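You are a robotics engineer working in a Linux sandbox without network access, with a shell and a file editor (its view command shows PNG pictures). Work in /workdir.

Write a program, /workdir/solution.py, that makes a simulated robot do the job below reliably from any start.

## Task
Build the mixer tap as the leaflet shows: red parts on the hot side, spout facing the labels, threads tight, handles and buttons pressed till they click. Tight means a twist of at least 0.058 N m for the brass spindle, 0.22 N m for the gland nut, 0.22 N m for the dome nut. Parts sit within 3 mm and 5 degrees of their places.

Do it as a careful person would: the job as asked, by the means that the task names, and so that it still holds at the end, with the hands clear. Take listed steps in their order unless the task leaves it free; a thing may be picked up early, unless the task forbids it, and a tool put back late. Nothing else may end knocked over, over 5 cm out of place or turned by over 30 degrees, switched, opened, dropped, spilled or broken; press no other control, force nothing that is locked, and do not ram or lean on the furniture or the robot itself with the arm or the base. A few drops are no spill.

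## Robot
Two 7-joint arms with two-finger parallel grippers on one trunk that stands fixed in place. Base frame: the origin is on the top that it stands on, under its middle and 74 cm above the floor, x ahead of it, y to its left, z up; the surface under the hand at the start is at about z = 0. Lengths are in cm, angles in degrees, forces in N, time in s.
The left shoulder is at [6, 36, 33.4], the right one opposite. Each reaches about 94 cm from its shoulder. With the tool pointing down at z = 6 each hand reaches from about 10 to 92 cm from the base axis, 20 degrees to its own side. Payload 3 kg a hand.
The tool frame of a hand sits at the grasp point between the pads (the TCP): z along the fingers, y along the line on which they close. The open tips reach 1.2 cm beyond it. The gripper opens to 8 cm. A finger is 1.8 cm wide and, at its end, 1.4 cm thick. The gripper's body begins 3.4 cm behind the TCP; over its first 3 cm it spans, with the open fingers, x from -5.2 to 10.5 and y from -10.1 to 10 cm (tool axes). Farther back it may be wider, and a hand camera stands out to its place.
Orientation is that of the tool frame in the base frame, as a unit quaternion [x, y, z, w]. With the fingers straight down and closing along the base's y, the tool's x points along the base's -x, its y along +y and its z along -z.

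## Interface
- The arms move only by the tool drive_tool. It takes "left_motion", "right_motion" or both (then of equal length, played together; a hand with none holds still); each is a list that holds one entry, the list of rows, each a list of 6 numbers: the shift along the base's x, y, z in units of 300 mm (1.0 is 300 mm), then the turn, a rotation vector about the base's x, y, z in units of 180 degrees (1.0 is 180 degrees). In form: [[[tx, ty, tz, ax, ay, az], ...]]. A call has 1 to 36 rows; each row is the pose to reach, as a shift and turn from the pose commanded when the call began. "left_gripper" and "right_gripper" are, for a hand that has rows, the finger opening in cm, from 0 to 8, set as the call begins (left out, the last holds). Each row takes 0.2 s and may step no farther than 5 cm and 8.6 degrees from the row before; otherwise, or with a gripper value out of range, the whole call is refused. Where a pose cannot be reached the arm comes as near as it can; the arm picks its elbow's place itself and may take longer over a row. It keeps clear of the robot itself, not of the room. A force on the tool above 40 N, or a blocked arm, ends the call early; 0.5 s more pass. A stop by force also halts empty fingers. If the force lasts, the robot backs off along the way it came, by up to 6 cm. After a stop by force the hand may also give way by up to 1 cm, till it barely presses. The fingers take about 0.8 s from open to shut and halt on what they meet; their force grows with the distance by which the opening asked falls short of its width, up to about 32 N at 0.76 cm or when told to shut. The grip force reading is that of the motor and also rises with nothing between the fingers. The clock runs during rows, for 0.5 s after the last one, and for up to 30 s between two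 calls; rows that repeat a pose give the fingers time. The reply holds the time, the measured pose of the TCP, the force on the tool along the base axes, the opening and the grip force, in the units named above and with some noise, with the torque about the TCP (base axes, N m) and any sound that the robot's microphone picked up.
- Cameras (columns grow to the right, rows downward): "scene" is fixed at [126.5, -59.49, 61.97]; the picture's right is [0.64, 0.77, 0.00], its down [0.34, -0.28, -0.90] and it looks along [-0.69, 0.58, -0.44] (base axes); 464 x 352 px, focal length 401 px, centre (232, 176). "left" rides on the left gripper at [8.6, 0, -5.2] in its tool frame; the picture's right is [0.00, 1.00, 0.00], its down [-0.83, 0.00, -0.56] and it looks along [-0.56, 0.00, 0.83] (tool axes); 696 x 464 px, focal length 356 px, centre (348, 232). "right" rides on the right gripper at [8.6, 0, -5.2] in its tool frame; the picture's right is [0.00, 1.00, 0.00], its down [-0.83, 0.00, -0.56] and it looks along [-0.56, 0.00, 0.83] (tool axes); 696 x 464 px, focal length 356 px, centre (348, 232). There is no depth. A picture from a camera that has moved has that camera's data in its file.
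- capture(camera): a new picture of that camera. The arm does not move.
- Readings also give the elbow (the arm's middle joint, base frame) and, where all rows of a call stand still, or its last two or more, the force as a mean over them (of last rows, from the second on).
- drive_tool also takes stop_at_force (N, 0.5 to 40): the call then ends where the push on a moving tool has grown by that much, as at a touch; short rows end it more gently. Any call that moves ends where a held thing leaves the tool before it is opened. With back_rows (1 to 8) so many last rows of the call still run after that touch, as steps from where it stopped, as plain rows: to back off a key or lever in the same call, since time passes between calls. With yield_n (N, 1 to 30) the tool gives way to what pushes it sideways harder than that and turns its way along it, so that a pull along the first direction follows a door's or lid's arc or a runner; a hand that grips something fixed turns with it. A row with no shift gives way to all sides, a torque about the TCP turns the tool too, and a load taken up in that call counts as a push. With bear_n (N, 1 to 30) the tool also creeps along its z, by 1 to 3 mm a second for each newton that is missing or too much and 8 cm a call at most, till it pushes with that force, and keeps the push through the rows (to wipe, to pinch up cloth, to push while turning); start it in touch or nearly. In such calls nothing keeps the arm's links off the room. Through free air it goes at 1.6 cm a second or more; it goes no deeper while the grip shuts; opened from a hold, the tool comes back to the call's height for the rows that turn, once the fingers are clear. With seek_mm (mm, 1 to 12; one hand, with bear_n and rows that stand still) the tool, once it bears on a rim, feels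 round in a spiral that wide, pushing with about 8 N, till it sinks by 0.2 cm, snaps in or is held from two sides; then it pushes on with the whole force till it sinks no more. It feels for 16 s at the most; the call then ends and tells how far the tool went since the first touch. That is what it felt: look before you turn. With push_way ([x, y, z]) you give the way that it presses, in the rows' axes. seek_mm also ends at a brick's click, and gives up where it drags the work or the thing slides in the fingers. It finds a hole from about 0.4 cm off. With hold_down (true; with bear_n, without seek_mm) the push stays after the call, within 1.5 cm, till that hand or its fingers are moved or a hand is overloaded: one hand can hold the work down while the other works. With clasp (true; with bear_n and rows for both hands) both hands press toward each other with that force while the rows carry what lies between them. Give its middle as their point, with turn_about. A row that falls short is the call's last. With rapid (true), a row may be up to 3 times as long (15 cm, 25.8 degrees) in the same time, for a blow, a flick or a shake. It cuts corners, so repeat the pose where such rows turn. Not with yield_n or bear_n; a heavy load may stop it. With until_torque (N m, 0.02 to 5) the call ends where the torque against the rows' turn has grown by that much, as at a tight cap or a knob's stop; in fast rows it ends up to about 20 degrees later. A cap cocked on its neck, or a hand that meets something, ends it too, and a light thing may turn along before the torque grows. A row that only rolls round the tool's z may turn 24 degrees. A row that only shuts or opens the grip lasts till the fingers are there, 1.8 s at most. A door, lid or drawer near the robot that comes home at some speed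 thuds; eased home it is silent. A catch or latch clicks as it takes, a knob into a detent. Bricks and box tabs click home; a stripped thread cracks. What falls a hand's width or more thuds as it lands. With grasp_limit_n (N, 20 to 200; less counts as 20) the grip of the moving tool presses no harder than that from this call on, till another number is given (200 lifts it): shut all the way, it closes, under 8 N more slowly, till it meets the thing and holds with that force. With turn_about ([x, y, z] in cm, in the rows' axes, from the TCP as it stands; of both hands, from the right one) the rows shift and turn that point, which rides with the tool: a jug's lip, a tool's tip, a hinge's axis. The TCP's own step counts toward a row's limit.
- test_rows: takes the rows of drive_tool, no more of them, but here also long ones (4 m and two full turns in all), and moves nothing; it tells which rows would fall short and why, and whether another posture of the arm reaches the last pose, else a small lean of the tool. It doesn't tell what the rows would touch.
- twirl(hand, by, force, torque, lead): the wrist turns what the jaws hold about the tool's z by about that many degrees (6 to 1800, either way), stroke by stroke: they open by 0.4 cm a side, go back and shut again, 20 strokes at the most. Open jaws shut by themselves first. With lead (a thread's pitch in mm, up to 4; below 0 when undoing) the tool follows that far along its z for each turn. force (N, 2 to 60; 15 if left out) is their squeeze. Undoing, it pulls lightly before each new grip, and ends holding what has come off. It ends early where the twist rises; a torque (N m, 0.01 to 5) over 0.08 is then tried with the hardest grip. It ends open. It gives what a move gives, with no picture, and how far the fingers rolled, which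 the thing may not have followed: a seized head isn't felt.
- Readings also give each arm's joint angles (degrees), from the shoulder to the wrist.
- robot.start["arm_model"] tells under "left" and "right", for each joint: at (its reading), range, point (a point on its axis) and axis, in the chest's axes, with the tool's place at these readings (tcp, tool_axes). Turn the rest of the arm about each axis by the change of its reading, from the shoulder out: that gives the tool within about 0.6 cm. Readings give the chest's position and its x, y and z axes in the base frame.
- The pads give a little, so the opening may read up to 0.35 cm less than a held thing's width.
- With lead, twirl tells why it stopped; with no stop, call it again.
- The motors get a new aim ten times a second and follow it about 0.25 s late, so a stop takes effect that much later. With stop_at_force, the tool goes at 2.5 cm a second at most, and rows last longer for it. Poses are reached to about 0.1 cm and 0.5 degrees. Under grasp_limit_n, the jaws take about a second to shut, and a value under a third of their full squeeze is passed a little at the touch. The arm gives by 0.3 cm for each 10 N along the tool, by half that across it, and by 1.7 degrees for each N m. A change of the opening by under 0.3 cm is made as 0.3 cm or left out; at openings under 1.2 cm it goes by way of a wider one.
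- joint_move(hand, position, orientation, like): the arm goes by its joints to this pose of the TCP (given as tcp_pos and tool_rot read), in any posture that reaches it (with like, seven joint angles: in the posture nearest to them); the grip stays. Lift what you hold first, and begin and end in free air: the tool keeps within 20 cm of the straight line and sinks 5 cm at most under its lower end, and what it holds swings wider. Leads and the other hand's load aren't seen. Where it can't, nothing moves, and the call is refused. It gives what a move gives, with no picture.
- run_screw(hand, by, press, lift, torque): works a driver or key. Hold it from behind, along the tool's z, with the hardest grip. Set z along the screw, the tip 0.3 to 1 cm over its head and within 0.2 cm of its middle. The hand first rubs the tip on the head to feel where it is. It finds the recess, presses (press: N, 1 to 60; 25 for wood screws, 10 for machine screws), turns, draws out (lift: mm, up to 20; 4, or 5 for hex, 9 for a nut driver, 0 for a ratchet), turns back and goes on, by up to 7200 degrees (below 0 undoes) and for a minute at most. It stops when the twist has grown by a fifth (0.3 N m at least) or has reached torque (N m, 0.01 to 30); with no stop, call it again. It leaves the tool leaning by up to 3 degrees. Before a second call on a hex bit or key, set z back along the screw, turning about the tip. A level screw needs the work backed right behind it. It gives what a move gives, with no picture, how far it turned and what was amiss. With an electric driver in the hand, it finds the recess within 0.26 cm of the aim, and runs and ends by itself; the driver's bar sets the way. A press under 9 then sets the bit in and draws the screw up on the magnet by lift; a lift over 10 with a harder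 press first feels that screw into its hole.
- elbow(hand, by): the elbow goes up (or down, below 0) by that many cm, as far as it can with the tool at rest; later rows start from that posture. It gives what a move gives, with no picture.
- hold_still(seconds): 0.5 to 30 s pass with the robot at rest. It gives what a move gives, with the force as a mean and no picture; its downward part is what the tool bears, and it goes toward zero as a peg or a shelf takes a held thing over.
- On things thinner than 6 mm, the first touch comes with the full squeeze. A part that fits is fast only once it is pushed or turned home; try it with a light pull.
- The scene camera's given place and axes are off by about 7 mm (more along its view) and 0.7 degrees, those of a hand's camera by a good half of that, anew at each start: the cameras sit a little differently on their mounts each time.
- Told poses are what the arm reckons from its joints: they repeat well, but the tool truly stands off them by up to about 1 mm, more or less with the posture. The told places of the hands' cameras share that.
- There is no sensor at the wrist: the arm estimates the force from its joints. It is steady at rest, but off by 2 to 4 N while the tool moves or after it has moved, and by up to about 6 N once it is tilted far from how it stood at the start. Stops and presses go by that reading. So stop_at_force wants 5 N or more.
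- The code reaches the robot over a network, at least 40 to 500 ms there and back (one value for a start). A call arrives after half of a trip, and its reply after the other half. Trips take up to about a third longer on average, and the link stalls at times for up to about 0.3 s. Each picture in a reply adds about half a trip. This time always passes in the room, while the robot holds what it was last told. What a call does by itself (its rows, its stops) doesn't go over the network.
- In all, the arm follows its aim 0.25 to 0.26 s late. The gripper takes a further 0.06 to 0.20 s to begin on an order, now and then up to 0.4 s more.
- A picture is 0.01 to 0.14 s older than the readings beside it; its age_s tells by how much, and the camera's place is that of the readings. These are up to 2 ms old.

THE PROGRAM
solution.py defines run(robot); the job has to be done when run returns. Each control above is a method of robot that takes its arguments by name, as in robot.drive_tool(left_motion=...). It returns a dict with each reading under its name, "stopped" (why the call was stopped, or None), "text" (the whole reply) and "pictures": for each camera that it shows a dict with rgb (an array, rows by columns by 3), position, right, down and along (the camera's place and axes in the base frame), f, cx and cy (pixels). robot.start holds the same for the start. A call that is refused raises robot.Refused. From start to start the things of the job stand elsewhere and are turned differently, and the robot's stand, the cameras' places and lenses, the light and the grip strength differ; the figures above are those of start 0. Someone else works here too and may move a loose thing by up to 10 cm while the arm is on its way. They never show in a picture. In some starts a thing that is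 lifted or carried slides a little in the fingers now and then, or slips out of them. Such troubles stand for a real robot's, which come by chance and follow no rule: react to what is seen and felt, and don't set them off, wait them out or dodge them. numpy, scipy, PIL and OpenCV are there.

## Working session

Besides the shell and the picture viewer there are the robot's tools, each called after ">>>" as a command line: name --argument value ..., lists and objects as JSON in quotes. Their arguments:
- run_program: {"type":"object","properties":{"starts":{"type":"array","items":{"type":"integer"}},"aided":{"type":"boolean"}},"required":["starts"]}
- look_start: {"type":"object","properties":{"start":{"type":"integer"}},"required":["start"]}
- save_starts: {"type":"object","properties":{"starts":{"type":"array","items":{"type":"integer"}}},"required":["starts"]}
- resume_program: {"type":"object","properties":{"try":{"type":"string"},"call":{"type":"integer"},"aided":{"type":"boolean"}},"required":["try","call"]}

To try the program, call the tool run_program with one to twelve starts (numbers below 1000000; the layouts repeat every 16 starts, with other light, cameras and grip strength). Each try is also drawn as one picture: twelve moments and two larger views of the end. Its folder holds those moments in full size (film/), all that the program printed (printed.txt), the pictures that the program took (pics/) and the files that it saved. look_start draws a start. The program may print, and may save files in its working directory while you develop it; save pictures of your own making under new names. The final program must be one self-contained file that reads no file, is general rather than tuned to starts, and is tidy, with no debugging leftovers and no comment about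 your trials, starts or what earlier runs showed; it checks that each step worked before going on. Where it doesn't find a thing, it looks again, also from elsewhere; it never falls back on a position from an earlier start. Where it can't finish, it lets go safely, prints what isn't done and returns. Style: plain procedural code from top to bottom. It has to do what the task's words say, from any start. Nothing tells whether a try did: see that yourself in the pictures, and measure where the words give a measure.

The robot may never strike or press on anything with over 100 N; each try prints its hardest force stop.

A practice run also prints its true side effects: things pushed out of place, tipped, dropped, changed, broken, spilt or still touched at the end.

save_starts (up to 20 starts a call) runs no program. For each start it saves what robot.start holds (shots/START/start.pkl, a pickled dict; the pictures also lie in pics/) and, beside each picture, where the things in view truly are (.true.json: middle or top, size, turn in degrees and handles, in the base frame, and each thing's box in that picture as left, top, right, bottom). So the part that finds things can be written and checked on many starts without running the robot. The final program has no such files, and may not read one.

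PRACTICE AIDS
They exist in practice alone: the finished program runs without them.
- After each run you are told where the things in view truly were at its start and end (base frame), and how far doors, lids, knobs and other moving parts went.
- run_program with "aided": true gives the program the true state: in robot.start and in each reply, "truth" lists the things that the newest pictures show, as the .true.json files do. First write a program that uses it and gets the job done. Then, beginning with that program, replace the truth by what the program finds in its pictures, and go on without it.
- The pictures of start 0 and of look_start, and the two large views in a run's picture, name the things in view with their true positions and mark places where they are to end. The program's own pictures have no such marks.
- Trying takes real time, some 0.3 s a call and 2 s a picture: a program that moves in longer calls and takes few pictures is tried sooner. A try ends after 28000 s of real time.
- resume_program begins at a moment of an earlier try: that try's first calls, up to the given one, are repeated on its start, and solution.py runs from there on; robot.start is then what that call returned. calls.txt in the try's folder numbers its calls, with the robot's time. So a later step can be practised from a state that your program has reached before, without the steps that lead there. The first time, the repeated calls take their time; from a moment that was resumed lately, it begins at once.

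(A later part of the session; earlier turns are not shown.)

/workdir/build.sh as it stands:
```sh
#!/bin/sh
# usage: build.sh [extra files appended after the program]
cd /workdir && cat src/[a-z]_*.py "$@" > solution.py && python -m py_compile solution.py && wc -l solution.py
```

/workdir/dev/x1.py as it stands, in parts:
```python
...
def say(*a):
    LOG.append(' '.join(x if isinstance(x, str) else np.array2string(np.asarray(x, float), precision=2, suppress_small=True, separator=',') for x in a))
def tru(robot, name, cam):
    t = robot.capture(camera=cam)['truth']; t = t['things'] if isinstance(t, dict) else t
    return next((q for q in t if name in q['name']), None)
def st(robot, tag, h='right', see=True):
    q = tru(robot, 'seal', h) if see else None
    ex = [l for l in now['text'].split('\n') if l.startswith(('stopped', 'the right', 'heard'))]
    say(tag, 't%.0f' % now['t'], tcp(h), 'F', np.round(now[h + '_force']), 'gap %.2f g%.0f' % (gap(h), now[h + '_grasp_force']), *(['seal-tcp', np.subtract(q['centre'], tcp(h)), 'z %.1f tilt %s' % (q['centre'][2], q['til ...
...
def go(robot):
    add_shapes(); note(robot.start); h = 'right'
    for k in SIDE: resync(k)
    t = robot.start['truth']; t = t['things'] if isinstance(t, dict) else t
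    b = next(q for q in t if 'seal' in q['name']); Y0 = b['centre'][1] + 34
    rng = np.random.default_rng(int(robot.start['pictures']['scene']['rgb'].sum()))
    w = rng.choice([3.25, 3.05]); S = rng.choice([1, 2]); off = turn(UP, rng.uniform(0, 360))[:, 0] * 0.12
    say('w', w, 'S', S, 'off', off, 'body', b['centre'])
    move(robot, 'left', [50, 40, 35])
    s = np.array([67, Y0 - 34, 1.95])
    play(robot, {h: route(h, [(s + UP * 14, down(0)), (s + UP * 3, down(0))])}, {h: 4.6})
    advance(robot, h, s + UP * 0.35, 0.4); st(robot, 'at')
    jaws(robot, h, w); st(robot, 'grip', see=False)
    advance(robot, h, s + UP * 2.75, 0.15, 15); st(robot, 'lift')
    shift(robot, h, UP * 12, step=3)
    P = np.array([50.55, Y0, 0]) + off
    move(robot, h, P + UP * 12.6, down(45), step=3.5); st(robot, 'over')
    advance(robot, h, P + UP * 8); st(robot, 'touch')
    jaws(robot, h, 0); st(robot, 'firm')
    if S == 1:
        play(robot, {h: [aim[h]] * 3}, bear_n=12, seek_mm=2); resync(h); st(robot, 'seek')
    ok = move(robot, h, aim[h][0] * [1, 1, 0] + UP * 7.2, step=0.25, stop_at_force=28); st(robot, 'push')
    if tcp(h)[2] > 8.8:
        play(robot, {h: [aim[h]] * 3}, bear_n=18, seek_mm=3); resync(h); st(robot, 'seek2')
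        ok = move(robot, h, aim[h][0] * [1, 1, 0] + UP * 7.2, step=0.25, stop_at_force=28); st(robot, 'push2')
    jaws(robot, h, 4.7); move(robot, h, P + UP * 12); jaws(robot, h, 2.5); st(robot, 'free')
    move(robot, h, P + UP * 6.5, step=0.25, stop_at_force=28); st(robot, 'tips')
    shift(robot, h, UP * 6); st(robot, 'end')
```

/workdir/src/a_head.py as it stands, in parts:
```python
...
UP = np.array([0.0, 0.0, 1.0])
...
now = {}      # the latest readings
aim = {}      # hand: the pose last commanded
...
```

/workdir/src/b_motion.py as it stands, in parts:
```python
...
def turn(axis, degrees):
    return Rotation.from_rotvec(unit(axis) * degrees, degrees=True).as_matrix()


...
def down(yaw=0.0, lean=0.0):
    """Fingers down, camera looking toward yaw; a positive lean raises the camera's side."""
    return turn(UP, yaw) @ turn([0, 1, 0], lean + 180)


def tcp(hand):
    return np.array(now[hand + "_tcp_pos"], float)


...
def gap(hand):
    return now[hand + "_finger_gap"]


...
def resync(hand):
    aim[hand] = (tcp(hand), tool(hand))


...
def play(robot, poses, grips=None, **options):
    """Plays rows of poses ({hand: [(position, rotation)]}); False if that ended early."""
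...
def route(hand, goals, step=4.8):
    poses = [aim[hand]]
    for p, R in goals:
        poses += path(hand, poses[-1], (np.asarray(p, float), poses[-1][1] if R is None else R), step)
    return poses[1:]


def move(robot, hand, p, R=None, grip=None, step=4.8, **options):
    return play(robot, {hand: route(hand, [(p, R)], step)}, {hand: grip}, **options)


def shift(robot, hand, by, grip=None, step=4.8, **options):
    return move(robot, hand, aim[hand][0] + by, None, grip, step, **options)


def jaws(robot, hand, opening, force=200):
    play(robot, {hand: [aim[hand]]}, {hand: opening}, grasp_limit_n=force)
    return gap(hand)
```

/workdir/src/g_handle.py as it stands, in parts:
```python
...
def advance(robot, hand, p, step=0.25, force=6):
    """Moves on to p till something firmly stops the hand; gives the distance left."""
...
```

>>> run_program --starts '[0,1,2,3,4,5,6,7]' --aided true

```text
start 0: the program ran to its end; ended at 47 s after 30 calls; force stops 0; side effects: none; picture: runs/021_start0/film.png
truly, at the start (base frame, cm): red jumper valve middle [59.3, 18.1, 2.5], turned -21.0 degrees; brass washer middle [67.0, -28.5, 2.2], turned 90.0 degrees; cone packing middle [59.5, -35.0, 2.3], turned 90.0 degrees; black jumper valve middle [53.9, -28.5, 2.5], turned 155.0 degrees; brass washer middle [67.0, 26.5, 2.2], turned 90.0 degrees; cone packing middle [59.5, 33.0, 2.3], turned 90.0 degrees; spout seal middle [67.0, -35.0, 2.2], turned 90.0 degrees; swivel spout middle [65.7, 0.1, 2.9], turned -105.0 degrees; brass spindle middle [43.5, -34.1, 1.7], turned 168.0 degrees; gland nut middle [54.5, -34.5, 2.0], turned -150.0 degrees; fluted handle middle [64.0, -23.3, 2.6], turned 96.0 degrees; red index button middle [71.4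, 19.7, 1.7], turned 177.0 degrees; brass spindle middle [65.6, 9.6, 1.7], turned 110.0 degrees; gland nut middle [51.3, 19.6, 2.0], turned 91.0 degrees; fluted handle middle [34.9, 25.2, 1.7], turned -141.0 degrees; blue index button middle [47.4, -27.7, 1.7], turned 146.0 degrees
truly, at the end (base frame, cm): red jumper valve middle [59.3, 18.1, 2.5], turned -21.0 degrees; brass washer middle [67.0, -28.5, 2.2], turned 90.0 degrees; cone packing middle [59.5, -35.0, 2.3], turned 90.0 degrees; black jumper valve middle [53.9, -28.5, 2.5], turned 155.0 degrees; brass washer middle [67.0, 26.5, 2.2], turned 90.0 degrees; cone packing middle [59.5, 33.0, 2.3], turned 90.0 degrees; spout seal middle [50.5, -1.0, 9.3], turned 135.0 degrees; swivel spout middle [65.7, 0.1, 2.9], turned -105.0 degrees; brass spindle middle [43.5, -34.1, 1.7], turned 168.0 degrees; gland nut middle [54.5, -34.5, 2.0], turned -150.0 degrees; fluted handle middle [64.0, -23.3, 2.6], turned 96.0 degrees; red index button middle [71.4, 19.7, 1.7], turned 177.0 degrees; brass spindle middle [65.6, 9.6, 1.7], turned 110.0 degrees; gland nut middle [51.3, 19.6, 2.0], turned 91.0 degrees; fluted handle middle [34.9, 25.2, 1.7], turned -141.0 degrees; blue index button middle [47.4, -27.7, 1.7], turned 146.0 degrees

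start 1: the program ran to its end; ended at 46 s after 31 calls; force stops 0; side effects: none; picture: runs/021_start1/film.png
truly, at the start (base frame, cm): red jumper valve middle [70.3, 5.9, 2.5], turned 110.0 degrees; brass washer middle [67.0, -28.5, 2.2], turned 90.0 degrees; cone packing middle [59.5, -35.0, 2.3], turned 90.0 degrees; black jumper valve middle [70.9, -25.2, 2.5], turned -85.0 degrees; brass washer middle [67.0, 26.5, 2.2], turned 90.0 degrees; cone packing middle [59.5, 33.0, 2.3], turned 90.0 degrees; spout seal middle [67.0, -35.0, 2.2], turned 90.0 degrees; swivel spout middle [69.1, -5.9, 2.9], turned 3.0 degrees; brass spindle middle [40.9, -35.7, 1.7], turned 24.0 degrees; gland nut middle [54.5, -30.4, 2.0], turned 84.0 degrees; fluted handle middle [47.2, -37.7, 2.6], turned -100.0 degrees; red index button middle [63.9, 13.4, 1.7], turned -96.0 degrees; brass spindle middle [42.6, 17.2, 1.7], turned -174.0 degrees; gland nut middle [48.8, 24.7, 2.0], turned 10.0 degrees; fluted handle middle [35.3, 29.0, 1.7], turned 38.0 degrees; blue index button middle [48.7, -28.4, 1.7], turned -151.0 degrees
truly, at the end (base frame, cm): red jumper valve middle [70.3, 5.9, 2.5], turned 110.0 degrees; brass washer middle [67.0, -28.5, 2.2], turned 90.0 degrees; cone packing middle [59.5, -35.0, 2.3], turned 90.0 degrees; black jumper valve middle [70.9, -25.2, 2.5], turned -85.0 degrees; brass washer middle [67.0, 26.5, 2.2], turned 90.0 degrees; cone packing middle [59.5, 33.0, 2.3], turned 90.0 degrees; spout seal middle [50.5, -0.9, 6.0], turned 137.0 degrees; swivel spout middle [69.2, -5.9, 2.9], turned 3.0 degrees; brass spindle middle [40.9, -35.7, 1.7], turned 24.0 degrees; gland nut middle [54.5, -30.4, 2.0], turned 84.0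 degrees; fluted handle middle [47.2, -37.7, 2.6], turned -100.0 degrees; red index button middle [63.9, 13.4, 1.7], turned -96.0 degrees; brass spindle middle [42.6, 17.2, 1.7], turned -174.0 degrees; gland nut middle [48.8, 24.7, 2.0], turned 10.0 degrees; fluted handle middle [35.3, 29.0, 1.7], turned 38.0 degrees; blue index button middle [48.7, -28.4, 1.7], turned -151.0 degrees

start 2: the program ran to its end; ended at 44 s after 25 calls; force stops 0; side effects: none; picture: runs/021_start2/film.png
truly, at the start (base frame, cm): brass washer middle [67.0, -33.5, 2.2], turned 90.0 degrees; cone packing middle [59.5, -40.0, 2.3], turned 90.0 degrees; black jumper valve middle [58.4, -35.6, 2.5], turned 86.0 degrees; brass washer middle [67.0, 21.5, 2.2], turned 90.0 degrees; cone packing middle [59.5, 28.0, 2.3], turned 90.0 degrees; spout seal middle [67.0, -40.0, 2.2], turned 90.0 degrees; swivel spout middle [60.7, -13.9, 2.9], turned -167.0 degrees; brass spindle middle [53.1, -38.1, 1.7], turned -156.0 degrees; gland nut middle [49.0, -29.3, 2.0], turned -33.0 degrees; fluted handle middle [42.3, -38.0, 2.6], turned -135.0 degrees; brass spindle middle [59.1, 7.6, 1.7], turned -113.0 degrees; gland nut middle [53.8, 12.9, 2.0], turned 98.0 degrees; fluted handle middle [42.0, 24.2, 2.6], turned 125.0 degrees; blue index button middle [56.6, -27.7, 1.7], turned -166.0 degrees; dome nut middle [50.0, 25.6, 1.9], turned 62.0 degrees; mixer body middle [50.5, -6.0, 5.9], turned 90.0 degrees
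truly, at the end (base frame, cm): red jumper valve middle [40.6, 15.4, 2.5], turned -17.0 degrees; cone packing middle [59.5, -40.0, 2.3], turned 90.0 degrees; black jumper valve middle [58.4, -35.6, 2.5], turned 86.0 degrees; brass washer middle [67.0, 21.5, 2.2], turned 90.0 degrees; cone packing middle [59.5, 28.0, 2.3], turned 90.0 degrees; spout seal middle [53.6, -2.5, 4.4], turned -40.0 degrees; swivel spout middle [60.7, -13.9, 2.9], turned -167.0 degrees; brass spindle middle [53.1, -38.1, 1.7], turned -156.0 degrees; gland nut middle [49.0, -29.3, 2.0], turned -33.0 degrees; fluted handle middle [42.3, -38.0, 2.6], turned -135.0 degrees; red index button middle [42.2, 1.5, 1.7], turned 8.0 degrees; brass spindle middle [59.1, 7.6, 1.7], turned -113.0 degrees; gland nut middle [53.8, 12.9, 2.0], turned 98.0 degrees; fluted handle middle [42.0, 24.2, 2.6], turned 125.0 degrees; blue index button middle [56.6, -27.7, 1.7], turned -166.0 degrees; dome nut middle [50.0, 25.6, 1.9], turned 62.0 degrees

start 3: the program ran to its end; ended at 55 s after 29 calls; force stops 1, the hardest at 40 N; side effects: none; picture: runs/021_start3/film.png
truly, at the start (base frame, cm): brass washer middle [67.0, -33.5, 2.2], turned 90.0 degrees; cone packing middle [59.5, -40.0, 2.3], turned 90.0 degrees; black jumper valve middle [52.2, -32.8, 2.5], turned 167.0 degrees; brass washer middle [67.0, 21.5, 2.2], turned 90.0 degrees; cone packing middle [59.5, 28.0, 2.3], turned 90.0 degrees; spout seal middle [67.0, -40.0, 2.2], turned 90.0 degrees; swivel spout middle [68.4, -19.4, 2.5], turned 73.0 degrees; brass spindle middle [40.4, -33.7, 1.7], turned 26.0 degrees; gland nut middle [49.0, -28.0, 2.0], turned -2.0 degrees; fluted handle middle [53.6, -38.6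, 2.6], turned -114.0 degrees; red index button middle [51.5, 21.0, 1.7], turned -92.0 degrees; brass spindle middle [49.8, 13.0, 1.7], turned 140.0 degrees; gland nut middle [64.9, 5.7, 2.0], turned 102.0 degrees; fluted handle middle [40.4, 1.9, 2.6], turned -46.0 degrees; blue index button middle [46.9, -35.3, 1.7], turned -134.0 degrees; dome nut middle [69.5, 32.7, 1.7], turned 133.0 degrees
truly, at the end (base frame, cm): red jumper valve middle [42.7, 17.5, 2.5], turned -104.0 degrees; brass washer middle [67.1, -33.4, 2.2], turned 90.0 degrees; cone packing middle [59.6, -39.9, 2.3], turned 90.0 degrees; black jumper valve middle [52.3, -32.7, 2.5], turned 167.0 degrees; brass washer middle [67.0, 21.6, 2.2], turned 90.0 degrees; cone packing middle [59.5, 28.1, 2.3], turned 90.0 degrees; spout seal middle [67.6, -40.6, 2.1], turned 112.0 degrees; swivel spout middle [68.4, -19.4, 2.5], turned 72.0 degrees; brass spindle middle [40.4, -33.6, 1.7], turned 26.0 degrees; gland nut middle [49.1, -27.9, 2.0], turned -1.0 degrees; fluted handle middle [53.7, -38.5, 2.6], turned -114.0 degrees; red index button middle [51.5, 21.1, 1.7], turned -92.0 degrees; brass spindle middle [49.8, 13.0, 1.7], turned 140.0 degrees; gland nut middle [64.9, 5.8, 2.0], turned 102.0 degrees; fluted handle middle [40.4, 2.0, 2.6], turned -46.0 degrees; blue index button middle [47.0, -35.2, 1.7], turned -133.0 degrees

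start 4: the program ran to its end; ended at 47 s after 30 calls; force stops 0; side effects: none; picture: runs/021_start4/film.png
truly, at the start (base frame, cm): red jumper valve middle [45.2, 8.8, 2.5], turned -135.0 degrees; brass washer middle [67.0, -38.5, 2.2], turned 90.0 degrees; cone packing middle [59.5, -45.0, 2.3], turned 90.0 degrees; black jumper valve middle [63.1, -39.8, 2.5], turned -85.0 degrees; brass washer middle [67.0, 16.5, 2.2], turned 90.0 degrees; cone packing middle [59.5, 23.0, 2.3], turned 90.0 degrees; spout seal middle [67.0, -45.0, 2.2], turned 90.0 degrees; swivel spout middle [69.4, -21.6, 2.4], turned -120.0 degrees; brass spindle middle [72.0, -36.4, 1.3], turned 91.0 degrees; gland nut middle [63.8, -32.0, 2.0], turned -30.0 degrees; fluted handle middle [53.6, -42.9, 2.6], turned -96.0 degrees; brass spindle middle [62.6, 7.4, 1.7], turned 115.0 degrees; gland nut middle [69.8, 1.0, 2.0], turned -10.0 degrees; fluted handle middle [47.1, 24.4, 2.6], turned 46.0 degrees; blue index button middle [44.5, -48.9, 1.7], turned 120.0 degrees; dome nut middle [67.6, 27.9, 1.6], turned -89.0 degrees
truly, at the end (base frame, cm): red jumper valve middle [45.2, 8.8, 2.5], turned -135.0 degrees; brass washer middle [67.0, -38.5, 2.2], turned 90.0 degrees; cone packing middle [59.5, -45.0, 2.3], turned 90.0 degrees; black jumper valve middle [63.1, -39.8, 2.5], turned -85.0 degrees; brass washer middle [67.0, 16.5, 2.2], turned 90.0 degrees; cone packing middle [59.5, 23.0, 2.3], turned 90.0 degrees; spout seal middle [50.5, -11.0, 9.2], turned 134.0 degrees; swivel spout middle [69.4, -21.6, 2.4], turned -120.0 degrees; brass spindle middle [72.0, -36.4, 1.3], turned 91.0 degrees; gland nut middle [63.8, -32.0, 2.0], turned -30.0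 degrees; fluted handle middle [53.6, -42.9, 2.6], turned -96.0 degrees; red index button middle [40.6, 5.8, 1.7], turned -154.0 degrees; brass spindle middle [62.6, 7.4, 1.7], turned 115.0 degrees; gland nut middle [69.8, 1.0, 2.0], turned -10.0 degrees; fluted handle middle [47.1, 24.4, 2.6], turned 46.0 degrees; blue index button middle [44.5, -48.9, 1.7], turned 120.0 degrees

start 5: the program ran to its end; ended at 50 s after 28 calls; force stops 1, the hardest at 40 N; side effects: none; picture: runs/021_start5/film.png
truly, at the start (base frame, cm): brass washer middle [67.0, -33.5, 2.2], turned 90.0 degrees; cone packing middle [59.5, -40.0, 2.3], turned 90.0 degrees; black jumper valve middle [52.2, -29.5, 2.5], turned 135.0 degrees; brass washer middle [67.0, 21.5, 2.2], turned 90.0 degrees; cone packing middle [59.5, 28.0, 2.3], turned 90.0 degrees; spout seal middle [67.0, -40.0, 2.2], turned 90.0 degrees; swivel spout middle [69.3, -9.5, 2.5], turned 60.0 degrees; brass spindle middle [42.0, -30.5, 1.7], turned -154.0 degrees; gland nut middle [57.8, -31.6, 2.0], turned 57.0 degrees; fluted handle middle [42.0, -43.6, 2.6], turned 138.0 degrees; red index button middle [60.7, 21.5, 1.7], turned 175.0 degrees; brass spindle middle [70.9, 20.3, 1.7], turned 161.0 degrees; gland nut middle [53.5, 21.1, 2.0], turned -54.0 degrees; fluted handle middle [45.2, 28.1, 2.6], turned 153.0 degrees; blue index button middle [53.3, -42.6, 1.7], turned -7.0 degrees; dome nut middle [64.7, 31.9, 1.9], turned 66.0 degrees
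truly, at the end (base frame, cm): red jumper valve middle [46.2, 15.0, 2.5], turned -55.0 degrees; brass washer middle [67.0, -33.5, 2.2], turned 90.0 degrees; cone packing middle [59.5, -40.0, 2.3], turned 90.0 degrees; black jumper valve middle [52.2, -29.5, 2.5], turned 135.0 degrees; brass washer middle [67.0, 21.5, 2.2], turned 90.0 degrees; cone packing middle [59.5, 28.0, 2.3], turned 90.0 degrees; spout seal middle [67.9, -39.9, 2.1], turned 91.0 degrees; swivel spout middle [69.3, -9.5, 2.5], turned 60.0 degrees; brass spindle middle [42.1, -30.5, 1.7], turned -153.0 degrees; gland nut middle [57.8, -31.6, 2.0], turned 57.0 degrees; fluted handle middle [42.0, -43.6, 2.6], turned 138.0 degrees; red index button middle [60.7, 21.5, 1.7], turned 175.0 degrees; brass spindle middle [70.8, 20.3, 1.7], turned 161.0 degrees; gland nut middle [53.5, 21.1, 2.0], turned -54.0 degrees; fluted handle middle [45.2, 28.1, 2.6], turned 153.0 degrees; blue index button middle [53.3, -42.6, 1.7], turned -7.0 degrees

start 6: the program ran to its end; ended at 54 s after 32 calls; force stops 0; side effects: none; picture: runs/021_start6/film.png
truly, at the start (base frame, cm): red jumper valve middle [52.0, 13.1, 2.5], turned 168.0 degrees; brass washer middle [67.0, -33.5, 2.2], turned 90.0 degrees; cone packing middle [59.5, -40.0, 2.3], turned 90.0 degrees; black jumper valve middle [67.0, -27.0, 2.5], turned 90.0 degrees; brass washer middle [67.0, 21.5, 2.2], turned 90.0 degrees; cone packing middle [59.5, 28.0, 2.3], turned 90.0 degrees; spout seal middle [67.0, -40.0, 2.2], turned 90.0 degrees; swivel spout middle [72.0, -11.0, 2.5], turned 29.0 degrees; brass spindle middle [47.8, -28.1, 1.7], turned 64.0 degrees; gland nut middle [61.5, -33.0, 2.0], turned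 76.0 degrees; fluted handle middle [48.6, -37.1, 2.6], turned -80.0 degrees; brass spindle middle [71.8, 18.0, 1.4], turned 110.0 degrees; gland nut middle [50.6, 20.8, 2.0], turned 97.0 degrees; fluted handle middle [46.3, 28.2, 2.6], turned 5.0 degrees; blue index button middle [47.2, -43.0, 1.7], turned 130.0 degrees; dome nut middle [72.3, 9.3, 1.6], turned 125.0 degrees
truly, at the end (base frame, cm): red jumper valve middle [52.0, 13.1, 2.5], turned 168.0 degrees; brass washer middle [67.0, -33.5, 2.2], turned 90.0 degrees; cone packing middle [59.5, -40.0, 2.3], turned 90.0 degrees; black jumper valve middle [67.0, -27.0, 2.5], turned 90.0 degrees; brass washer middle [67.0, 21.5, 2.2], turned 90.0 degrees; cone packing middle [59.5, 28.0, 2.3], turned 90.0 degrees; spout seal middle [50.5, -6.0, 9.1], turned 136.0 degrees; swivel spout middle [72.0, -11.0, 2.5], turned 29.0 degrees; brass spindle middle [47.8, -28.1, 1.7], turned 64.0 degrees; gland nut middle [61.5, -33.0, 2.0], turned 76.0 degrees; fluted handle middle [48.6, -37.1, 2.6], turned -80.0 degrees; red index button middle [41.5, 15.3, 1.7], turned -122.0 degrees; brass spindle middle [71.8, 18.0, 1.4], turned 109.0 degrees; gland nut middle [50.6, 20.8, 2.0], turned 97.0 degrees; fluted handle middle [46.3, 28.2, 2.6], turned 5.0 degrees; blue index button middle [47.2, -43.0, 1.7], turned 130.0 degrees

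start 7: the program ran to its end; ended at 55 s after 32 calls; force stops 0; side effects: none; picture: runs/021_start7/film.png
truly, at the start (base frame, cm): red jumper valve middle [48.1, 11.0, 2.5], turned 125.0 degrees; brass washer middle [67.0, -33.5, 2.2], turned 90.0 degrees; cone packing middle [59.5, -40.0, 2.3], turned 90.0 degrees; black jumper valve middle [71.4, -27.7, 2.5], turned 154.0 degrees; brass washer middle [67.0, 21.5, 2.2], turned 90.0 degrees; cone packing middle [59.5, 28.0, 2.3], turned 90.0 degrees; spout seal middle [67.0, -40.0, 2.2], turned 90.0 degrees; swivel spout middle [67.3, -10.5, 2.4], turned -110.0 degrees; brass spindle middle [40.8, -33.4, 1.7], turned -81.0 degrees; gland nut middle [60.7, -30.0, 2.0], turned 34.0 degrees; fluted handle middle [49.5, -35.2, 2.6], turned 5.0 degrees; red index button middle [64.5, 10.1, 1.7], turned 93.0 degrees; brass spindle middle [42.7, 8.7, 1.7], turned -37.0 degrees; gland nut middle [70.2, 9.0, 2.0], turned 125.0 degrees; fluted handle middle [42.6, 28.3, 2.6], turned 34.0 degrees; blue index button middle [45.2, -42.7, 1.7], turned 157.0 degrees
truly, at the end (base frame, cm): red jumper valve middle [48.1, 11.1, 2.5], turned 126.0 degrees; brass washer middle [67.0, -33.4, 2.2], turned 90.0 degrees; cone packing middle [59.6, -39.9, 2.3], turned 90.0 degrees; black jumper valve middle [74.2, -27.6, 0.7], turned 62.0 degrees; brass washer middle [67.0, 21.6, 2.2], turned 90.0 degrees; cone packing middle [59.5, 28.1, 2.3], turned 91.0 degrees; spout seal middle [50.7, -5.9, 9.7], turned 134.0 degrees; swivel spout middle [67.3, -10.5, 2.4], turned -111.0 degrees; brass spindle middle [40.8, -33.3, 1.7], turned -81.0 degrees; gland nut middle [60.8, -29.8, 2.0], turned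 34.0 degrees; fluted handle middle [49.6, -35.0, 2.6], turned 5.0 degrees; red index button middle [64.5, 10.3, 1.7], turned 93.0 degrees; brass spindle middle [42.7, 8.8, 1.7], turned -37.0 degrees; gland nut middle [70.2, 9.3, 2.0], turned 125.0 degrees; fluted handle middle [42.6, 28.4, 2.6], turned 34.0 degrees; blue index button middle [45.3, -42.6, 1.7], turned 157.0 degrees
```

```bash
cd /workdir; for k in 0 1 2 3 4 5 6 7; do echo == $k; sed -e 's/stopped in row \([0-9]*\) (right hand): /S\1 /; s/the force on the tool changed by as much as was asked.*//; s/; the commanded.*//; s/the right tool went since the first touch//; s/ \+/ /g; s/ t[0-9]* / /' runs/021_start$k/log.txt | grep -v "^at\|^grip" | cut -c1-170; done
```

```text
== 0
w 3.25 S 2. off [-0.01, 0.12, 0. ] body [ 67. ,-35. , 2.2]
lift [ 66.96,-35. , 4.73] F [ 0.,-0.,-1.] gap 3.21 g1 seal-tcp [ 0.04, 0. ,-1.13] z 3.6 tilt 0 
over [50.52,-0.87,12.6 ] F [-0.,-0., 1.] gap 3.21 g1 seal-tcp [-0.02,-0.03,-1.2 ] z 11.4 tilt 0 
touch [50.54,-0.85,10.74] F [ 0.,-1., 1.] gap 3.53 g11 seal-tcp [-0.04, 0.05,-1.04] z 9.7 tilt 8 S3 
firm [50.53,-0.85,10.79] F [ 0.,-1., 1.] gap 3.49 g31 seal-tcp [-0.03,-0.05,-1.09] z 9.7 tilt 8 
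push [50.58,-0.84,10.31] F [-2.,-0., 0.] gap 3.49 g31 seal-tcp [-0.08,-0.06,-0.91] z 9.4 tilt 28 S9 
seek2 [50.57,-0.92,10.23] F [-2.,-1., 1.] gap 3.49 g31 seal-tcp [-0.07, 0.02,-0.93] z 9.3 tilt 27 : [-0.04, -0.07, -0.04] | S3 it sank and bears again, or is held from tw
push2 [50.58,-0.92,10.22] F [-1.,-0., 0.] gap 3.49 g31 seal-tcp [-0.08, 0.02,-0.92] z 9.3 tilt 27 S6 
free [50.54,-0.85,11.91] F [ 0., 0.,-0.] gap 2.50 g0 seal-tcp [-0.04,-0.05,-2.61] z 9.3 tilt 27 
tips [50.56,-0.78,11.19] F [-1.,-1., 3.] gap 2.50 g0 seal-tcp [-0.06,-0.22,-1.89] z 9.3 tilt 26 S10 
end [50.52,-0.91,17.1 ] F [-2.,-1.,-1.] gap 2.50 g0 seal-tcp [-0.02,-0.09,-7.8 ] z 9.3 tilt 26 
== 1
w 3.05 S 2. off [ 0.05,-0.11, 0. ] body [ 67. ,-35. , 2.2]
lift [ 67. ,-35. , 4.71] F [2.,1.,0.] gap 2.99 g2 seal-tcp [ 0. , 0. ,-0.31] z 4.4 tilt 2 
over [50.61,-1.07,12.53] F [ 1., 2.,-0.] gap 2.99 g2 seal-tcp [-0.01,-0.03,-0.33] z 12.2 tilt 2 
touch [50.66,-1.09,10.08] F [1.,2.,1.] gap 3.50 g20 seal-tcp [-0.06,-0.01,-0.28] z 9.8 tilt 1 S2 
firm [50.66,-1.09,10.08] F [0.,2.,1.] gap 3.47 g34 seal-tcp [-0.06,-0.01,-0.28] z 9.8 tilt 1 
push [50.68,-1.02,10.03] F [-0., 1., 1.] gap 3.47 g33 seal-tcp [-0.08, 0.02,-0.33] z 9.7 tilt 4 S7 
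seek2 [50.56,-0.97, 9.61] F [ 1., 1.,-1.] gap 3.47 g33 seal-tcp [-0.06,-0.03,-0.31] z 9.3 tilt 3 : [-0.1, 0.06, -0.43] | S3 it sank and bears again, or is held from two s
push2 [50.54,-0.99, 9.48] F [-0., 1.,-1.] gap 3.47 g33 seal-tcp [-0.04,-0.01,-0.28] z 9.2 tilt 7 S7 
free [50.63,-1.13,12.01] F [ 1., 2.,-1.] gap 2.48 g0 seal-tcp [-0.13, 0.13,-2.81] z 9.2 tilt 7 
tips [50.69,-1. , 7.5 ] F [-5.,-2.,20.] gap 2.52 g2 seal-tcp [-0.19, 0.1 ,-1.5 ] z 6.0 tilt 0 
end [50.54,-1.14,12.56] F [1.,2.,1.] gap 2.48 g0 seal-tcp [-0.04, 0.24,-6.56] z 6.0 tilt 0 
== 2
w 3.05 S 2. off [-0.05,-0.11, 0. ] body [ 67. ,-40. , 2.2]
lift [ 66.97,-39.93, 4.65] F [ 2.,-2., 0.] gap 3.00 g0 seal-tcp [ 0.53, 1.63,-0.55] z 4.1 tilt 97 
over [50.46,-6.02,12.67] F [ 0.,-4., 1.] gap 3.00 g0 seal-tcp [-0.16, 1.02,-0.17] z 12.5 tilt 69 
touch [50.51,-6.08, 8.05] F [ 1.,-2., 2.] gap 3.00 g0 seal-tcp [ 3.19, 3.58,-3.65] z 4.4 tilt 120 
firm [50.41,-5.98, 8.08] F [-1.,-0., 2.] gap 2.26 g32 seal-tcp [ 3.29, 3.48,-3.68] z 4.4 tilt 120 
push [50.41,-5.98, 8.08] F [-10., -7., 22.] gap 2.26 g32 seal-tcp [ 3.29, 3.48,-3.68] z 4.4 tilt 120 
free [50.61,-6.21,11.09] F [ 1.,-1., 2.] gap 2.55 g0 seal-tcp [ 2.99, 3.71,-6.69] z 4.4 tilt 120 
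tips [50.56,-6.1 , 7.33] F [-8.,-6.,23.] gap 2.55 g1 seal-tcp [ 3.04, 3.6 ,-2.93] z 4.4 tilt 119 
end [50.49,-6.12,12.54] F [2.,0.,2.] gap 2.55 g0 seal-tcp [ 3.11, 3.62,-8.14] z 4.4 tilt 119 
== 3
w 3.05 S 1. off [-0.05,-0.11, 0. ] body [ 67. ,-40. , 2.2]
lift [ 66.98,-40.13, 4.68] F [ 0., 1.,-0.] gap 2.92 g0 seal-tcp [ 0.62,-0.47,-2.58] z 2.1 tilt 33 
over [50.45,-6.15,12.54] F [ 1.,-2.,-0.] gap 2.92 g0 seal-tcp [ 17.15,-34.45,-10.44] z 2.1 tilt 33 
touch [50.51,-6.16, 8.01] F [ 0.,-2.,-0.] gap 2.92 g0 seal-tcp [ 17.09,-34.44, -5.91] z 2.1 tilt 33 
firm [50.38,-6.06, 7.99] F [-2., 0., 0.] gap 2.23 g28 seal-tcp [ 17.22,-34.54, -5.89] z 2.1 tilt 33 
seek [50.4 ,-6.14, 7.9 ] F [1.,4.,8.] gap 2.23 g27 seal-tcp [ 17.2 ,-34.46, -5.8 ] z 2.1 tilt 33 : [-0.01, -0.06, -0.11]
push [50.39,-6.15, 7.89] F [-4.,-1.,21.] gap 2.23 g28 seal-tcp [ 17.21,-34.45, -5.79] z 2.1 tilt 33 
free [50.29,-6.37,10.98] F [-1.,-1.,-1.] gap 2.56 g0 seal-tcp [ 17.31,-34.23, -8.88] z 2.1 tilt 33 
tips [50.56,-6.1 , 7.4 ] F [-1.,-0., 2.] gap 2.56 g0 seal-tcp [ 17.04,-34.5 , -5.3 ] z 2.1 tilt 33 S18 
end [50.5 ,-6.14,13.38] F [ 0.,-1.,-1.] gap 2.56 g0 seal-tcp [ 17.1 ,-34.46,-11.28] z 2.1 tilt 33 
== 4
w 3.05 S 2. off [ 0.1 ,-0.07, 0. ] body [ 67. ,-45. , 2.2]
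lift [ 67.03,-45.01, 4.69] F [-0., 0.,-0.] gap 2.96 g1 seal-tcp [ 0.07, 0.01,-0.39] z 4.3 tilt 1 
over [ 50.59,-11.05, 12.64] F [-1.,-1., 1.] gap 2.96 g1 seal-tcp [ 0.01, 0.05,-0.34] z 12.3 tilt 1 
touch [ 50.66,-11.03, 10.06] F [ 1.,-1., 1.] gap 3.51 g20 seal-tcp [ 0.04, 0.03,-0.36] z 9.7 tilt 4 S3 
firm [ 50.66,-11.03, 10.06] F [ 0.,-1., 1.] gap 3.47 g31 seal-tcp [ 0.04, 0.03,-0.36] z 9.7 tilt 4 
push [ 50.68,-10.95, 10.02] F [-1., 1., 3.] gap 3.47 g31 seal-tcp [ 0.02, 0.05,-0.32] z 9.7 tilt 7 S7 
seek2 [ 50.56,-11.03, 9.68] F [-0., 2., 0.] gap 3.47 g31 seal-tcp [ 0.04, 0.03,-0.28] z 9.4 tilt 6 : [-0.13, -0.05, -0.33] | S3 it sank and bears again, or is held from t
push2 [ 50.55,-11.03, 9.49] F [-3.,-0., 0.] gap 3.47 g31 seal-tcp [-0.05, 0.03,-0.29] z 9.2 tilt 13 S7 
free [ 50.63,-11.04, 12.01] F [-0.,-0.,-2.] gap 2.50 g0 seal-tcp [-0.13, 0.04,-2.81] z 9.2 tilt 13 
tips [ 50.63,-11.02, 10.85] F [0.,2.,1.] gap 2.50 g0 seal-tcp [-0.13, 0.02,-1.65] z 9.2 tilt 11 S11 
end [ 50.67,-11.02, 16.89] F [-0., 1.,-0.] gap 2.50 g0 seal-tcp [-0.17, 0.02,-7.69] z 9.2 tilt 11 
== 5
w 3.05 S 1. off [-0.11, 0.05, 0. ] body [ 67. ,-40. , 2.2]
lift [ 66.97,-39.96, 2.59] F [ 2.,-1.,-0.] gap 2.97 g28 seal-tcp [ 0.03,-0.04,-0.29] z 2.3 tilt 1 S1 the held thing left the tool
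over [50.38,-5.89,12.56] F [ 0.,-2., 0.] gap 3.16 g0 seal-tcp [ 17.52,-34.01,-10.46] z 2.1 tilt 33 
touch [50.45,-5.94, 8.03] F [ 1.,-2., 2.] gap 3.16 g0 seal-tcp [ 17.45,-33.96, -5.93] z 2.1 tilt 33 
firm [50.46,-5.95, 8.04] F [ 1.,-2., 2.] gap 2.24 g30 seal-tcp [ 17.44,-33.95, -5.94] z 2.1 tilt 33 
seek [50.35,-6.08, 7.93] F [-0.,-5., 9.] gap 2.24 g30 seal-tcp [ 17.55,-33.82, -5.83] z 2.1 tilt 33 : [-0.13, -0.16, -0.14]
push [50.37,-6.05, 7.8 ] F [ 0.,-2., 0.] gap 2.24 g30 seal-tcp [ 17.53,-33.85, -5.7 ] z 2.1 tilt 33 S3 the force on the tool passed its limit at 40 N (the readings are fr
free [50.51,-5.92,12.04] F [0.,0.,0.] gap 2.55 g0 seal-tcp [ 17.39,-33.98, -9.94] z 2.1 tilt 33 
tips [50.52,-5.86, 7.39] F [-6.,-6.,21.] gap 2.55 g0 seal-tcp [ 17.38,-34.04, -5.29] z 2.1 tilt 33 
end [50.36,-5.99,12.45] F [ 1.,-1.,-1.] gap 2.55 g0 seal-tcp [ 17.54,-33.91,-10.35] z 2.1 tilt 33 
== 6
w 3.05 S 1. off [0.09,0.07,0. ] body [ 67. ,-40. , 2.2]
lift [ 66.99,-39.99, 4.74] F [-1.,-0.,-1.] gap 2.98 g1 seal-tcp [ 0.01,-0.01,-0.24] z 4.5 tilt 2 
over [50.64,-5.95,12.64] F [ 1.,-0.,-1.] gap 2.98 g2 seal-tcp [ 0.06, 0.05,-0.24] z 12.4 tilt 2 
touch [50.67,-5.95, 9.98] F [-0.,-0., 2.] gap 3.52 g16 seal-tcp [ 0.03, 0.05,-0.28] z 9.7 tilt 4 S3 
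firm [50.67,-5.95, 9.98] F [-0.,-0., 1.] gap 3.50 g26 seal-tcp [ 0.03, 0.05,-0.28] z 9.7 tilt 4 
seek [50.54,-6.07, 9.87] F [0.,0.,1.] gap 3.50 g27 seal-tcp [ 0.06, 0.07,-0.27] z 9.6 tilt 5 : [-0.14, -0.1, -0.12] | S3 it sank and bears again, or is held from two side
push [50.56,-5.99, 9.45] F [-0., 0., 0.] gap 3.51 g27 seal-tcp [-0.06,-0.01,-0.15] z 9.3 tilt 15 S7 
seek2 [50.52,-5.99, 9.37] F [0.,0.,1.] gap 3.51 g27 seal-tcp [-0.02,-0.01,-0.17] z 9.2 tilt 14 : [-0.03, 0.01, -0.06] | S3 it sank and bears again, or is held from two si
push2 [50.5 ,-6. , 9.36] F [-1.,-0., 2.] gap 3.51 g26 seal-tcp [ 0. , 0. ,-0.16] z 9.2 tilt 14 S6 
free [50.66,-5.93,11.99] F [-0., 0., 0.] gap 2.51 g0 seal-tcp [-0.16,-0.07,-2.79] z 9.2 tilt 14 
tips [50.67,-5.9 ,10.77] F [-0.,-0., 2.] gap 2.51 g0 seal-tcp [-0.17,-0.1 ,-1.67] z 9.1 tilt 11 S11 
end [50.63,-5.9 ,16.79] F [-2., 0.,-0.] gap 2.51 g0 seal-tcp [-0.13,-0.1 ,-7.69] z 9.1 tilt 11 
== 7
w 3.05 S 2. off [0.11,0.04,0. ] body [ 67. ,-40. , 2.2]
lift [ 66.92,-40.01, 4.69] F [0.,1.,0.] gap 2.88 g1 seal-tcp [ 0.08,-0.09,-0.89] z 3.8 tilt 8 
over [50.66,-5.91,12.58] F [ 2., 0.,-0.] gap 2.88 g1 seal-tcp [ 0.04,-0.09,-0.98] z 11.6 tilt 8 
touch [50.67,-5.93,10.62] F [1.,0.,2.] gap 3.50 g28 seal-tcp [ 0.13,-0.07,-0.92] z 9.7 tilt 10 S3 
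firm [50.68,-5.94,10.63] F [1.,0.,2.] gap 3.48 g42 seal-tcp [ 0.12,-0.06,-0.93] z 9.7 tilt 10 
push [50.69,-5.9 ,10.53] F [0.,1.,1.] gap 3.48 g42 seal-tcp [ 0.11,-0.1 ,-0.93] z 9.6 tilt 11 S6 
seek2 [50.62,-5.82,10.47] F [2.,1.,3.] gap 3.48 g42 seal-tcp [ 0.08,-0.08,-0.87] z 9.6 tilt 13 : [-0.05, 0.09, -0.08] | S3 it sank and bears again, or is held from two si
push2 [50.65,-5.79,10.48] F [2.,1.,2.] gap 3.48 g42 seal-tcp [ 0.05,-0.11,-0.88] z 9.6 tilt 14 S6 
free [50.71,-5.94,11.96] F [ 1., 0.,-0.] gap 2.48 g0 seal-tcp [-0.01, 0.04,-2.36] z 9.6 tilt 14 
tips [50.63,-5.93,11.16] F [-0., 1., 2.] gap 2.48 g1 seal-tcp [ 0.07, 0.03,-1.46] z 9.7 tilt 5 S9 
end [50.67,-6.01,17.19] F [1.,1.,1.] gap 2.48 g0 seal-tcp [ 0.03, 0.11,-7.49] z 9.7 tilt 5 
```

```bash
cd /workdir; python - <<'E'
s=open('dev/x1.py').read()
s=s[:s.index("    rng = np.random")]+'''    rng = np.random.default_rng(int(robot.start['pictures']['scene']['rgb'].sum()))
    move(robot, 'left', [50, 40, 35])
    s = np.array([67, Y0 - 34, 1.95])
    play(robot, {h: route(h, [(s + UP * 14, down(0)), (s + UP * 3, down(0))])}, {h: 4.6})
    def take(w, step):
        move(robot, h, s + UP * 0.55, grip=4.6, step=0.6); jaws(robot, h, w); g0 = now[h + '_grasp_force']
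        n = 0
        while n < 3 and not move(robot, h, s + UP * 3.6, step=step): n += 1
        q = tru(robot, 'seal', h); d = np.subtract(q['centre'], tcp(h))
        say('w %.2f step %.1f g0 %.0f gap %.2f slide %.2f tilt %d stops %d' % (w, step, g0, gap(h), -d[2] - 0.3, q['tilt'], n))
        return d, q['tilt']
    for w, step in rng.permutation([(w, step) for w in (3.35, 3.25, 3.17) for step in (0.4, 1.0, 3.0)]):
        d, tilt = take(w, step)
        if tilt > 20 or d[2] < -1.6: return
        move(robot, h, s + UP * (0.3 - d[2]), step=0.6); jaws(robot, h, 4.6)
    d, tilt = take(3.25, 1.0)
    shift(robot, h, UP * 12, step=3)
    P = np.array([50.53, Y0, 0])
    for S in rng.permutation([1, 2, 1, 2]):
        off = turn(UP, rng.uniform(0, 360))[:, 0] * 0.14
        say('--- S', S, 'off', off)
        move(robot, h, P + off + UP * 12.6, down(45), step=3.5)
        advance(robot, h, P + off + UP * 8.5); jaws(robot, h, 4.7)
        move(robot, h, P + UP * 12); jaws(robot, h, 2.5); st(robot, 'free')
        for yaw in (45, -45, 45):
            move(robot, h, aim[h][0] * [0, 0, 1] + P + UP * 0.5, down(yaw))
            advance(robot, h, P + UP * 10)
            if S == 1:
                play(robot, {h: [aim[h]] * 3}, bear_n=10, seek_mm=2); resync(h); st(robot, 'seek')
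            else:
                rows = [(aim[h][0], down(yaw - np.sign(yaw) * a)) for a in list(range(6, 91, 6)) + [90] * 2]
                play(robot, {h: rows}, bear_n=10); resync(h); st(robot, 'twist')
            move(robot, h, P + UP * 9.0, step=0.2, stop_at_force=28); st(robot, 'push')
            if tcp(h)[2] < 10.2: break
        else: return
        z = tcp(h)[2] - 1.7
        shift(robot, h, UP * 1.2); jaws(robot, h, 4.7); move(robot, h, P + UP * (z + 0.6)); jaws(robot, h, 0)
        move(robot, h, P + UP * 9.9, step=0.3); jaws(robot, h, 4.7); st(robot, 'pulled')
        q = tru(robot, 'seal', h)
        move(robot, h, P + UP * (q['centre'][2] + 0.2)); jaws(robot, h, 3.2)
        for _ in range(3):
            if move(robot, h, P + UP * 12.6, step=0.6): break
        q = tru(robot, 'seal', h)
        if q['centre'][2] < 11: st(robot, 'lost'); return
'''
open('dev/x1.py','w').write(s)
E
./build.sh dev/x1.py
cat > dev/X.sh <<'E'
#!/bin/sh
for f in /workdir/runs/$1_start*/log.txt; do echo == $f | sed 's/.*runs.//; s/.log.txt//'; sed -e 's/stopped in row \([0-9]*\) ([a-z]* hand): /S\1 /; s/the force on the tool changed by as much as was asked.*//; s/; the commanded.*//; s/the right tool went since the first touch//; s/it sank and bears again.*/sank/; s/ \+/ /g; s/ t[0-9]* / /' $f | cut -c1-${2:-150}; done
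E
chmod +x dev/X.sh
```

```text
1367 solution.py
```

>>> run_program --starts '[0,3,4,7]' --aided true

```text
start 0: the program ran to its end; ended at 33 s after 28 calls; force stops 0; side effects: none; picture: runs/022_start0/film.png
truly, at the start (base frame, cm): red jumper valve middle [59.3, 18.1, 2.5], turned -21.0 degrees; brass washer middle [67.0, -28.5, 2.2], turned 90.0 degrees; cone packing middle [59.5, -35.0, 2.3], turned 90.0 degrees; black jumper valve middle [53.9, -28.5, 2.5], turned 155.0 degrees; brass washer middle [67.0, 26.5, 2.2], turned 90.0 degrees; cone packing middle [59.5, 33.0, 2.3], turned 90.0 degrees; spout seal middle [67.0, -35.0, 2.2], turned 90.0 degrees; swivel spout middle [65.7, 0.1, 2.9], turned -105.0 degrees; brass spindle middle [43.5, -34.1, 1.7], turned 168.0 degrees; gland nut middle [54.5, -34.5, 2.0], turned -150.0 degrees; fluted handle middle [64.0, -23.3, 2.6], turned 96.0 degrees; red index button middle [71.4, 19.7, 1.7], turned 177.0 degrees; brass spindle middle [65.6, 9.6, 1.7], turned 110.0 degrees; gland nut middle [51.3, 19.6, 2.0], turned 91.0 degrees; fluted handle middle [34.9, 25.2, 1.7], turned -141.0 degrees; blue index button middle [47.4, -27.7, 1.7], turned 146.0 degrees
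truly, at the end (base frame, cm): red jumper valve middle [59.3, 18.1, 2.5], turned -21.0 degrees; brass washer middle [67.0, -28.5, 2.2], turned 90.0 degrees; cone packing middle [59.5, -35.0, 2.3], turned 90.0 degrees; brass washer middle [67.0, 26.5, 2.2], turned 90.0 degrees; cone packing middle [59.5, 33.0, 2.3], turned 90.0 degrees; spout seal middle [67.1, -35.0, 2.2], turned 80.0 degrees; swivel spout middle [65.7, 0.1, 2.9], turned -105.0 degrees; fluted handle middle [64.0, -23.3, 2.6], turned 96.0 degrees; red index button middle [71.4, 19.7, 1.7], turned 177.0 degrees; brass spindle middle [65.6, 9.6, 1.7], turned 110.0 degrees; gland nut middle [51.3, 19.6, 2.0], turned 91.0 degrees; fluted handle middle [34.9, 25.2, 1.7], turned -141.0 degrees; dome nut middle [61.0, 27.8, 1.9], turned -60.0 degrees; tap board middle [55.5, -1.0, 1.6], turned 90.0 degrees; mixer body middle [50.5, -1.0, 5.9], turned 90.0 degrees; yellow t-shirt middle [35.0, 63.1, 0.2], its own corners (two of the hem, then the upper outer ends) [[18.3, 40.0, 0.2], [51.6, 40.0, 0.2], [60.2, 74.6, 0.3], [9.7, 74.6, 0.3]], the middle of its top edge [35.0, 83.4, 0.2], 100% lying open

start 3: the program ran to its end; ended at 248 s after 186 calls; force stops 1, the hardest at 40 N; side effects: mx seal is still touched; picture: runs/022_start3/film.png
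truly, at the start (base frame, cm): brass washer middle [67.0, -33.5, 2.2], turned 90.0 degrees; cone packing middle [59.5, -40.0, 2.3], turned 90.0 degrees; black jumper valve middle [52.2, -32.8, 2.5], turned 167.0 degrees; brass washer middle [67.0, 21.5, 2.2], turned 90.0 degrees; cone packing middle [59.5, 28.0, 2.3], turned 90.0 degrees; spout seal middle [67.0, -40.0, 2.2], turned 90.0 degrees; swivel spout middle [68.4, -19.4, 2.5], turned 73.0 degrees; brass spindle middle [40.4, -33.7, 1.7], turned 26.0 degrees; gland nut middle [49.0, -28.0, 2.0], turned -2.0 degrees; fluted handle middle [53.6, -38.6, 2.6], turned -114.0 degrees; red index button middle [51.5, 21.0, 1.7], turned -92.0 degrees; brass spindle middle [49.8, 13.0, 1.7], turned 140.0 degrees; gland nut middle [64.9, 5.7, 2.0], turned 102.0 degrees; fluted handle middle [40.4, 1.9, 2.6], turned -46.0 degrees; blue index button middle [46.9, -35.3, 1.7], turned -134.0 degrees; dome nut middle [69.5, 32.7, 1.7], turned 133.0 degrees
truly, at the end (base frame, cm): brass washer middle [67.0, -33.5, 2.2], turned 90.0 degrees; cone packing middle [59.5, -40.0, 2.3], turned 90.0 degrees; black jumper valve middle [52.2, -32.8, 2.5], turned 167.0 degrees; brass washer middle [67.0, 21.5, 2.2], turned 90.0 degrees; cone packing middle [59.5, 28.0, 2.3], turned 90.0 degrees; spout seal middle [50.4, -5.9, 12.1], turned -126.0 degrees; swivel spout middle [68.4, -19.4, 2.5], turned 73.0 degrees; brass spindle middle [40.4, -33.7, 1.7], turned 26.0 degrees; gland nut middle [49.0, -28.0, 2.0], turned -2.0 degrees; fluted handle middle [53.6, -38.6, 2.6], turned -114.0 degrees; red index button middle [51.5, 21.0, 1.7], turned -92.0 degrees; brass spindle middle [49.9, 13.0, 1.7], turned 140.0 degrees; gland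 nut middle [64.9, 5.7, 2.0], turned 102.0 degrees; fluted handle middle [40.4, 1.9, 2.6], turned -46.0 degrees; blue index button middle [46.9, -35.3, 1.7], turned -134.0 degrees; dome nut middle [69.5, 32.7, 1.7], turned 132.0 degrees

start 4: the program ran to its end; ended at 128 s after 96 calls; force stops 1, the hardest at 146 N; side effects: none; picture: runs/022_start4/film.png
truly, at the start (base frame, cm): red jumper valve middle [45.2, 8.8, 2.5], turned -135.0 degrees; brass washer middle [67.0, -38.5, 2.2], turned 90.0 degrees; cone packing middle [59.5, -45.0, 2.3], turned 90.0 degrees; black jumper valve middle [63.1, -39.8, 2.5], turned -85.0 degrees; brass washer middle [67.0, 16.5, 2.2], turned 90.0 degrees; cone packing middle [59.5, 23.0, 2.3], turned 90.0 degrees; spout seal middle [67.0, -45.0, 2.2], turned 90.0 degrees; swivel spout middle [69.4, -21.6, 2.4], turned -120.0 degrees; brass spindle middle [72.0, -36.4, 1.3], turned 91.0 degrees; gland nut middle [63.8, -32.0, 2.0], turned -30.0 degrees; fluted handle middle [53.6, -42.9, 2.6], turned -96.0 degrees; brass spindle middle [62.6, 7.4, 1.7], turned 115.0 degrees; gland nut middle [69.8, 1.0, 2.0], turned -10.0 degrees; fluted handle middle [47.1, 24.4, 2.6], turned 46.0 degrees; blue index button middle [44.5, -48.9, 1.7], turned 120.0 degrees; dome nut middle [67.6, 27.9, 1.6], turned -89.0 degrees
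truly, at the end (base frame, cm): red jumper valve middle [45.2, 8.8, 2.5], turned -135.0 degrees; brass washer middle [67.0, -38.5, 2.2], turned 90.0 degrees; cone packing middle [59.5, -45.0, 2.3], turned 90.0 degrees; black jumper valve middle [63.1, -39.8, 2.5], turned -85.0 degrees; brass washer middle [67.0, 16.5, 2.2], turned 90.0 degrees; cone packing middle [59.5, 23.0, 2.3], turned 90.0 degrees; spout seal middle [67.0, -45.0, 2.2], turned 103.0 degrees; swivel spout middle [69.4, -21.6, 2.4], turned -120.0 degrees; brass spindle middle [72.0, -36.4, 1.3], turned 91.0 degrees; gland nut middle [63.8, -32.0, 2.0], turned -30.0 degrees; fluted handle middle [53.6, -42.9, 2.6], turned -96.0 degrees; red index button middle [40.6, 5.8, 1.7], turned -154.0 degrees; brass spindle middle [62.6, 7.4, 1.7], turned 115.0 degrees; gland nut middle [69.8, 1.0, 2.0], turned -10.0 degrees; fluted handle middle [47.1, 24.4, 2.6], turned 46.0 degrees; blue index button middle [44.5, -48.9, 1.7], turned 120.0 degrees

start 7: the program ran to its end; ended at 14 s after 7 calls; force stops 0; side effects: none; picture: runs/022_start7/film.png
truly, at the start (base frame, cm): red jumper valve middle [48.1, 11.0, 2.5], turned 125.0 degrees; brass washer middle [67.0, -33.5, 2.2], turned 90.0 degrees; cone packing middle [59.5, -40.0, 2.3], turned 90.0 degrees; black jumper valve middle [71.4, -27.7, 2.5], turned 154.0 degrees; brass washer middle [67.0, 21.5, 2.2], turned 90.0 degrees; cone packing middle [59.5, 28.0, 2.3], turned 90.0 degrees; spout seal middle [67.0, -40.0, 2.2], turned 90.0 degrees; swivel spout middle [67.3, -10.5, 2.4], turned -110.0 degrees; brass spindle middle [40.8, -33.4, 1.7], turned -81.0 degrees; gland nut middle [60.7, -30.0, 2.0], turned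 34.0 degrees; fluted handle middle [49.5, -35.2, 2.6], turned 5.0 degrees; red index button middle [64.5, 10.1, 1.7], turned 93.0 degrees; brass spindle middle [42.7, 8.7, 1.7], turned -37.0 degrees; gland nut middle [70.2, 9.0, 2.0], turned 125.0 degrees; fluted handle middle [42.6, 28.3, 2.6], turned 34.0 degrees; blue index button middle [45.2, -42.7, 1.7], turned 157.0 degrees
truly, at the end (base frame, cm): red jumper valve middle [48.1, 11.0, 2.5], turned 125.0 degrees; brass washer middle [67.0, -33.5, 2.2], turned 90.0 degrees; cone packing middle [59.5, -40.0, 2.3], turned 90.0 degrees; black jumper valve middle [71.4, -27.7, 2.5], turned 154.0 degrees; brass washer middle [67.0, 21.5, 2.2], turned 90.0 degrees; cone packing middle [59.5, 28.0, 2.3], turned 90.0 degrees; spout seal middle [67.0, -39.9, 2.2], turned 90.0 degrees; swivel spout middle [67.3, -10.5, 2.4], turned -110.0 degrees; gland nut middle [60.7, -30.0, 2.0], turned 34.0 degrees; red index button middle [64.5, 10.1, 1.7], turned 93.0 degrees; brass spindle middle [42.7, 8.7, 1.7], turned -37.0 degrees; gland nut middle [70.2, 9.0, 2.0], turned 125.0 degrees; fluted handle middle [42.6, 28.3, 2.6], turned 34.0 degrees; dome nut middle [54.5, 23.5, 1.9], turned 153.0 degrees; tap board middle [55.5, -6.0, 1.6], turned 90.0 degrees; mixer body middle [50.5, -6.0, 5.9], turned 90.0 degrees
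```

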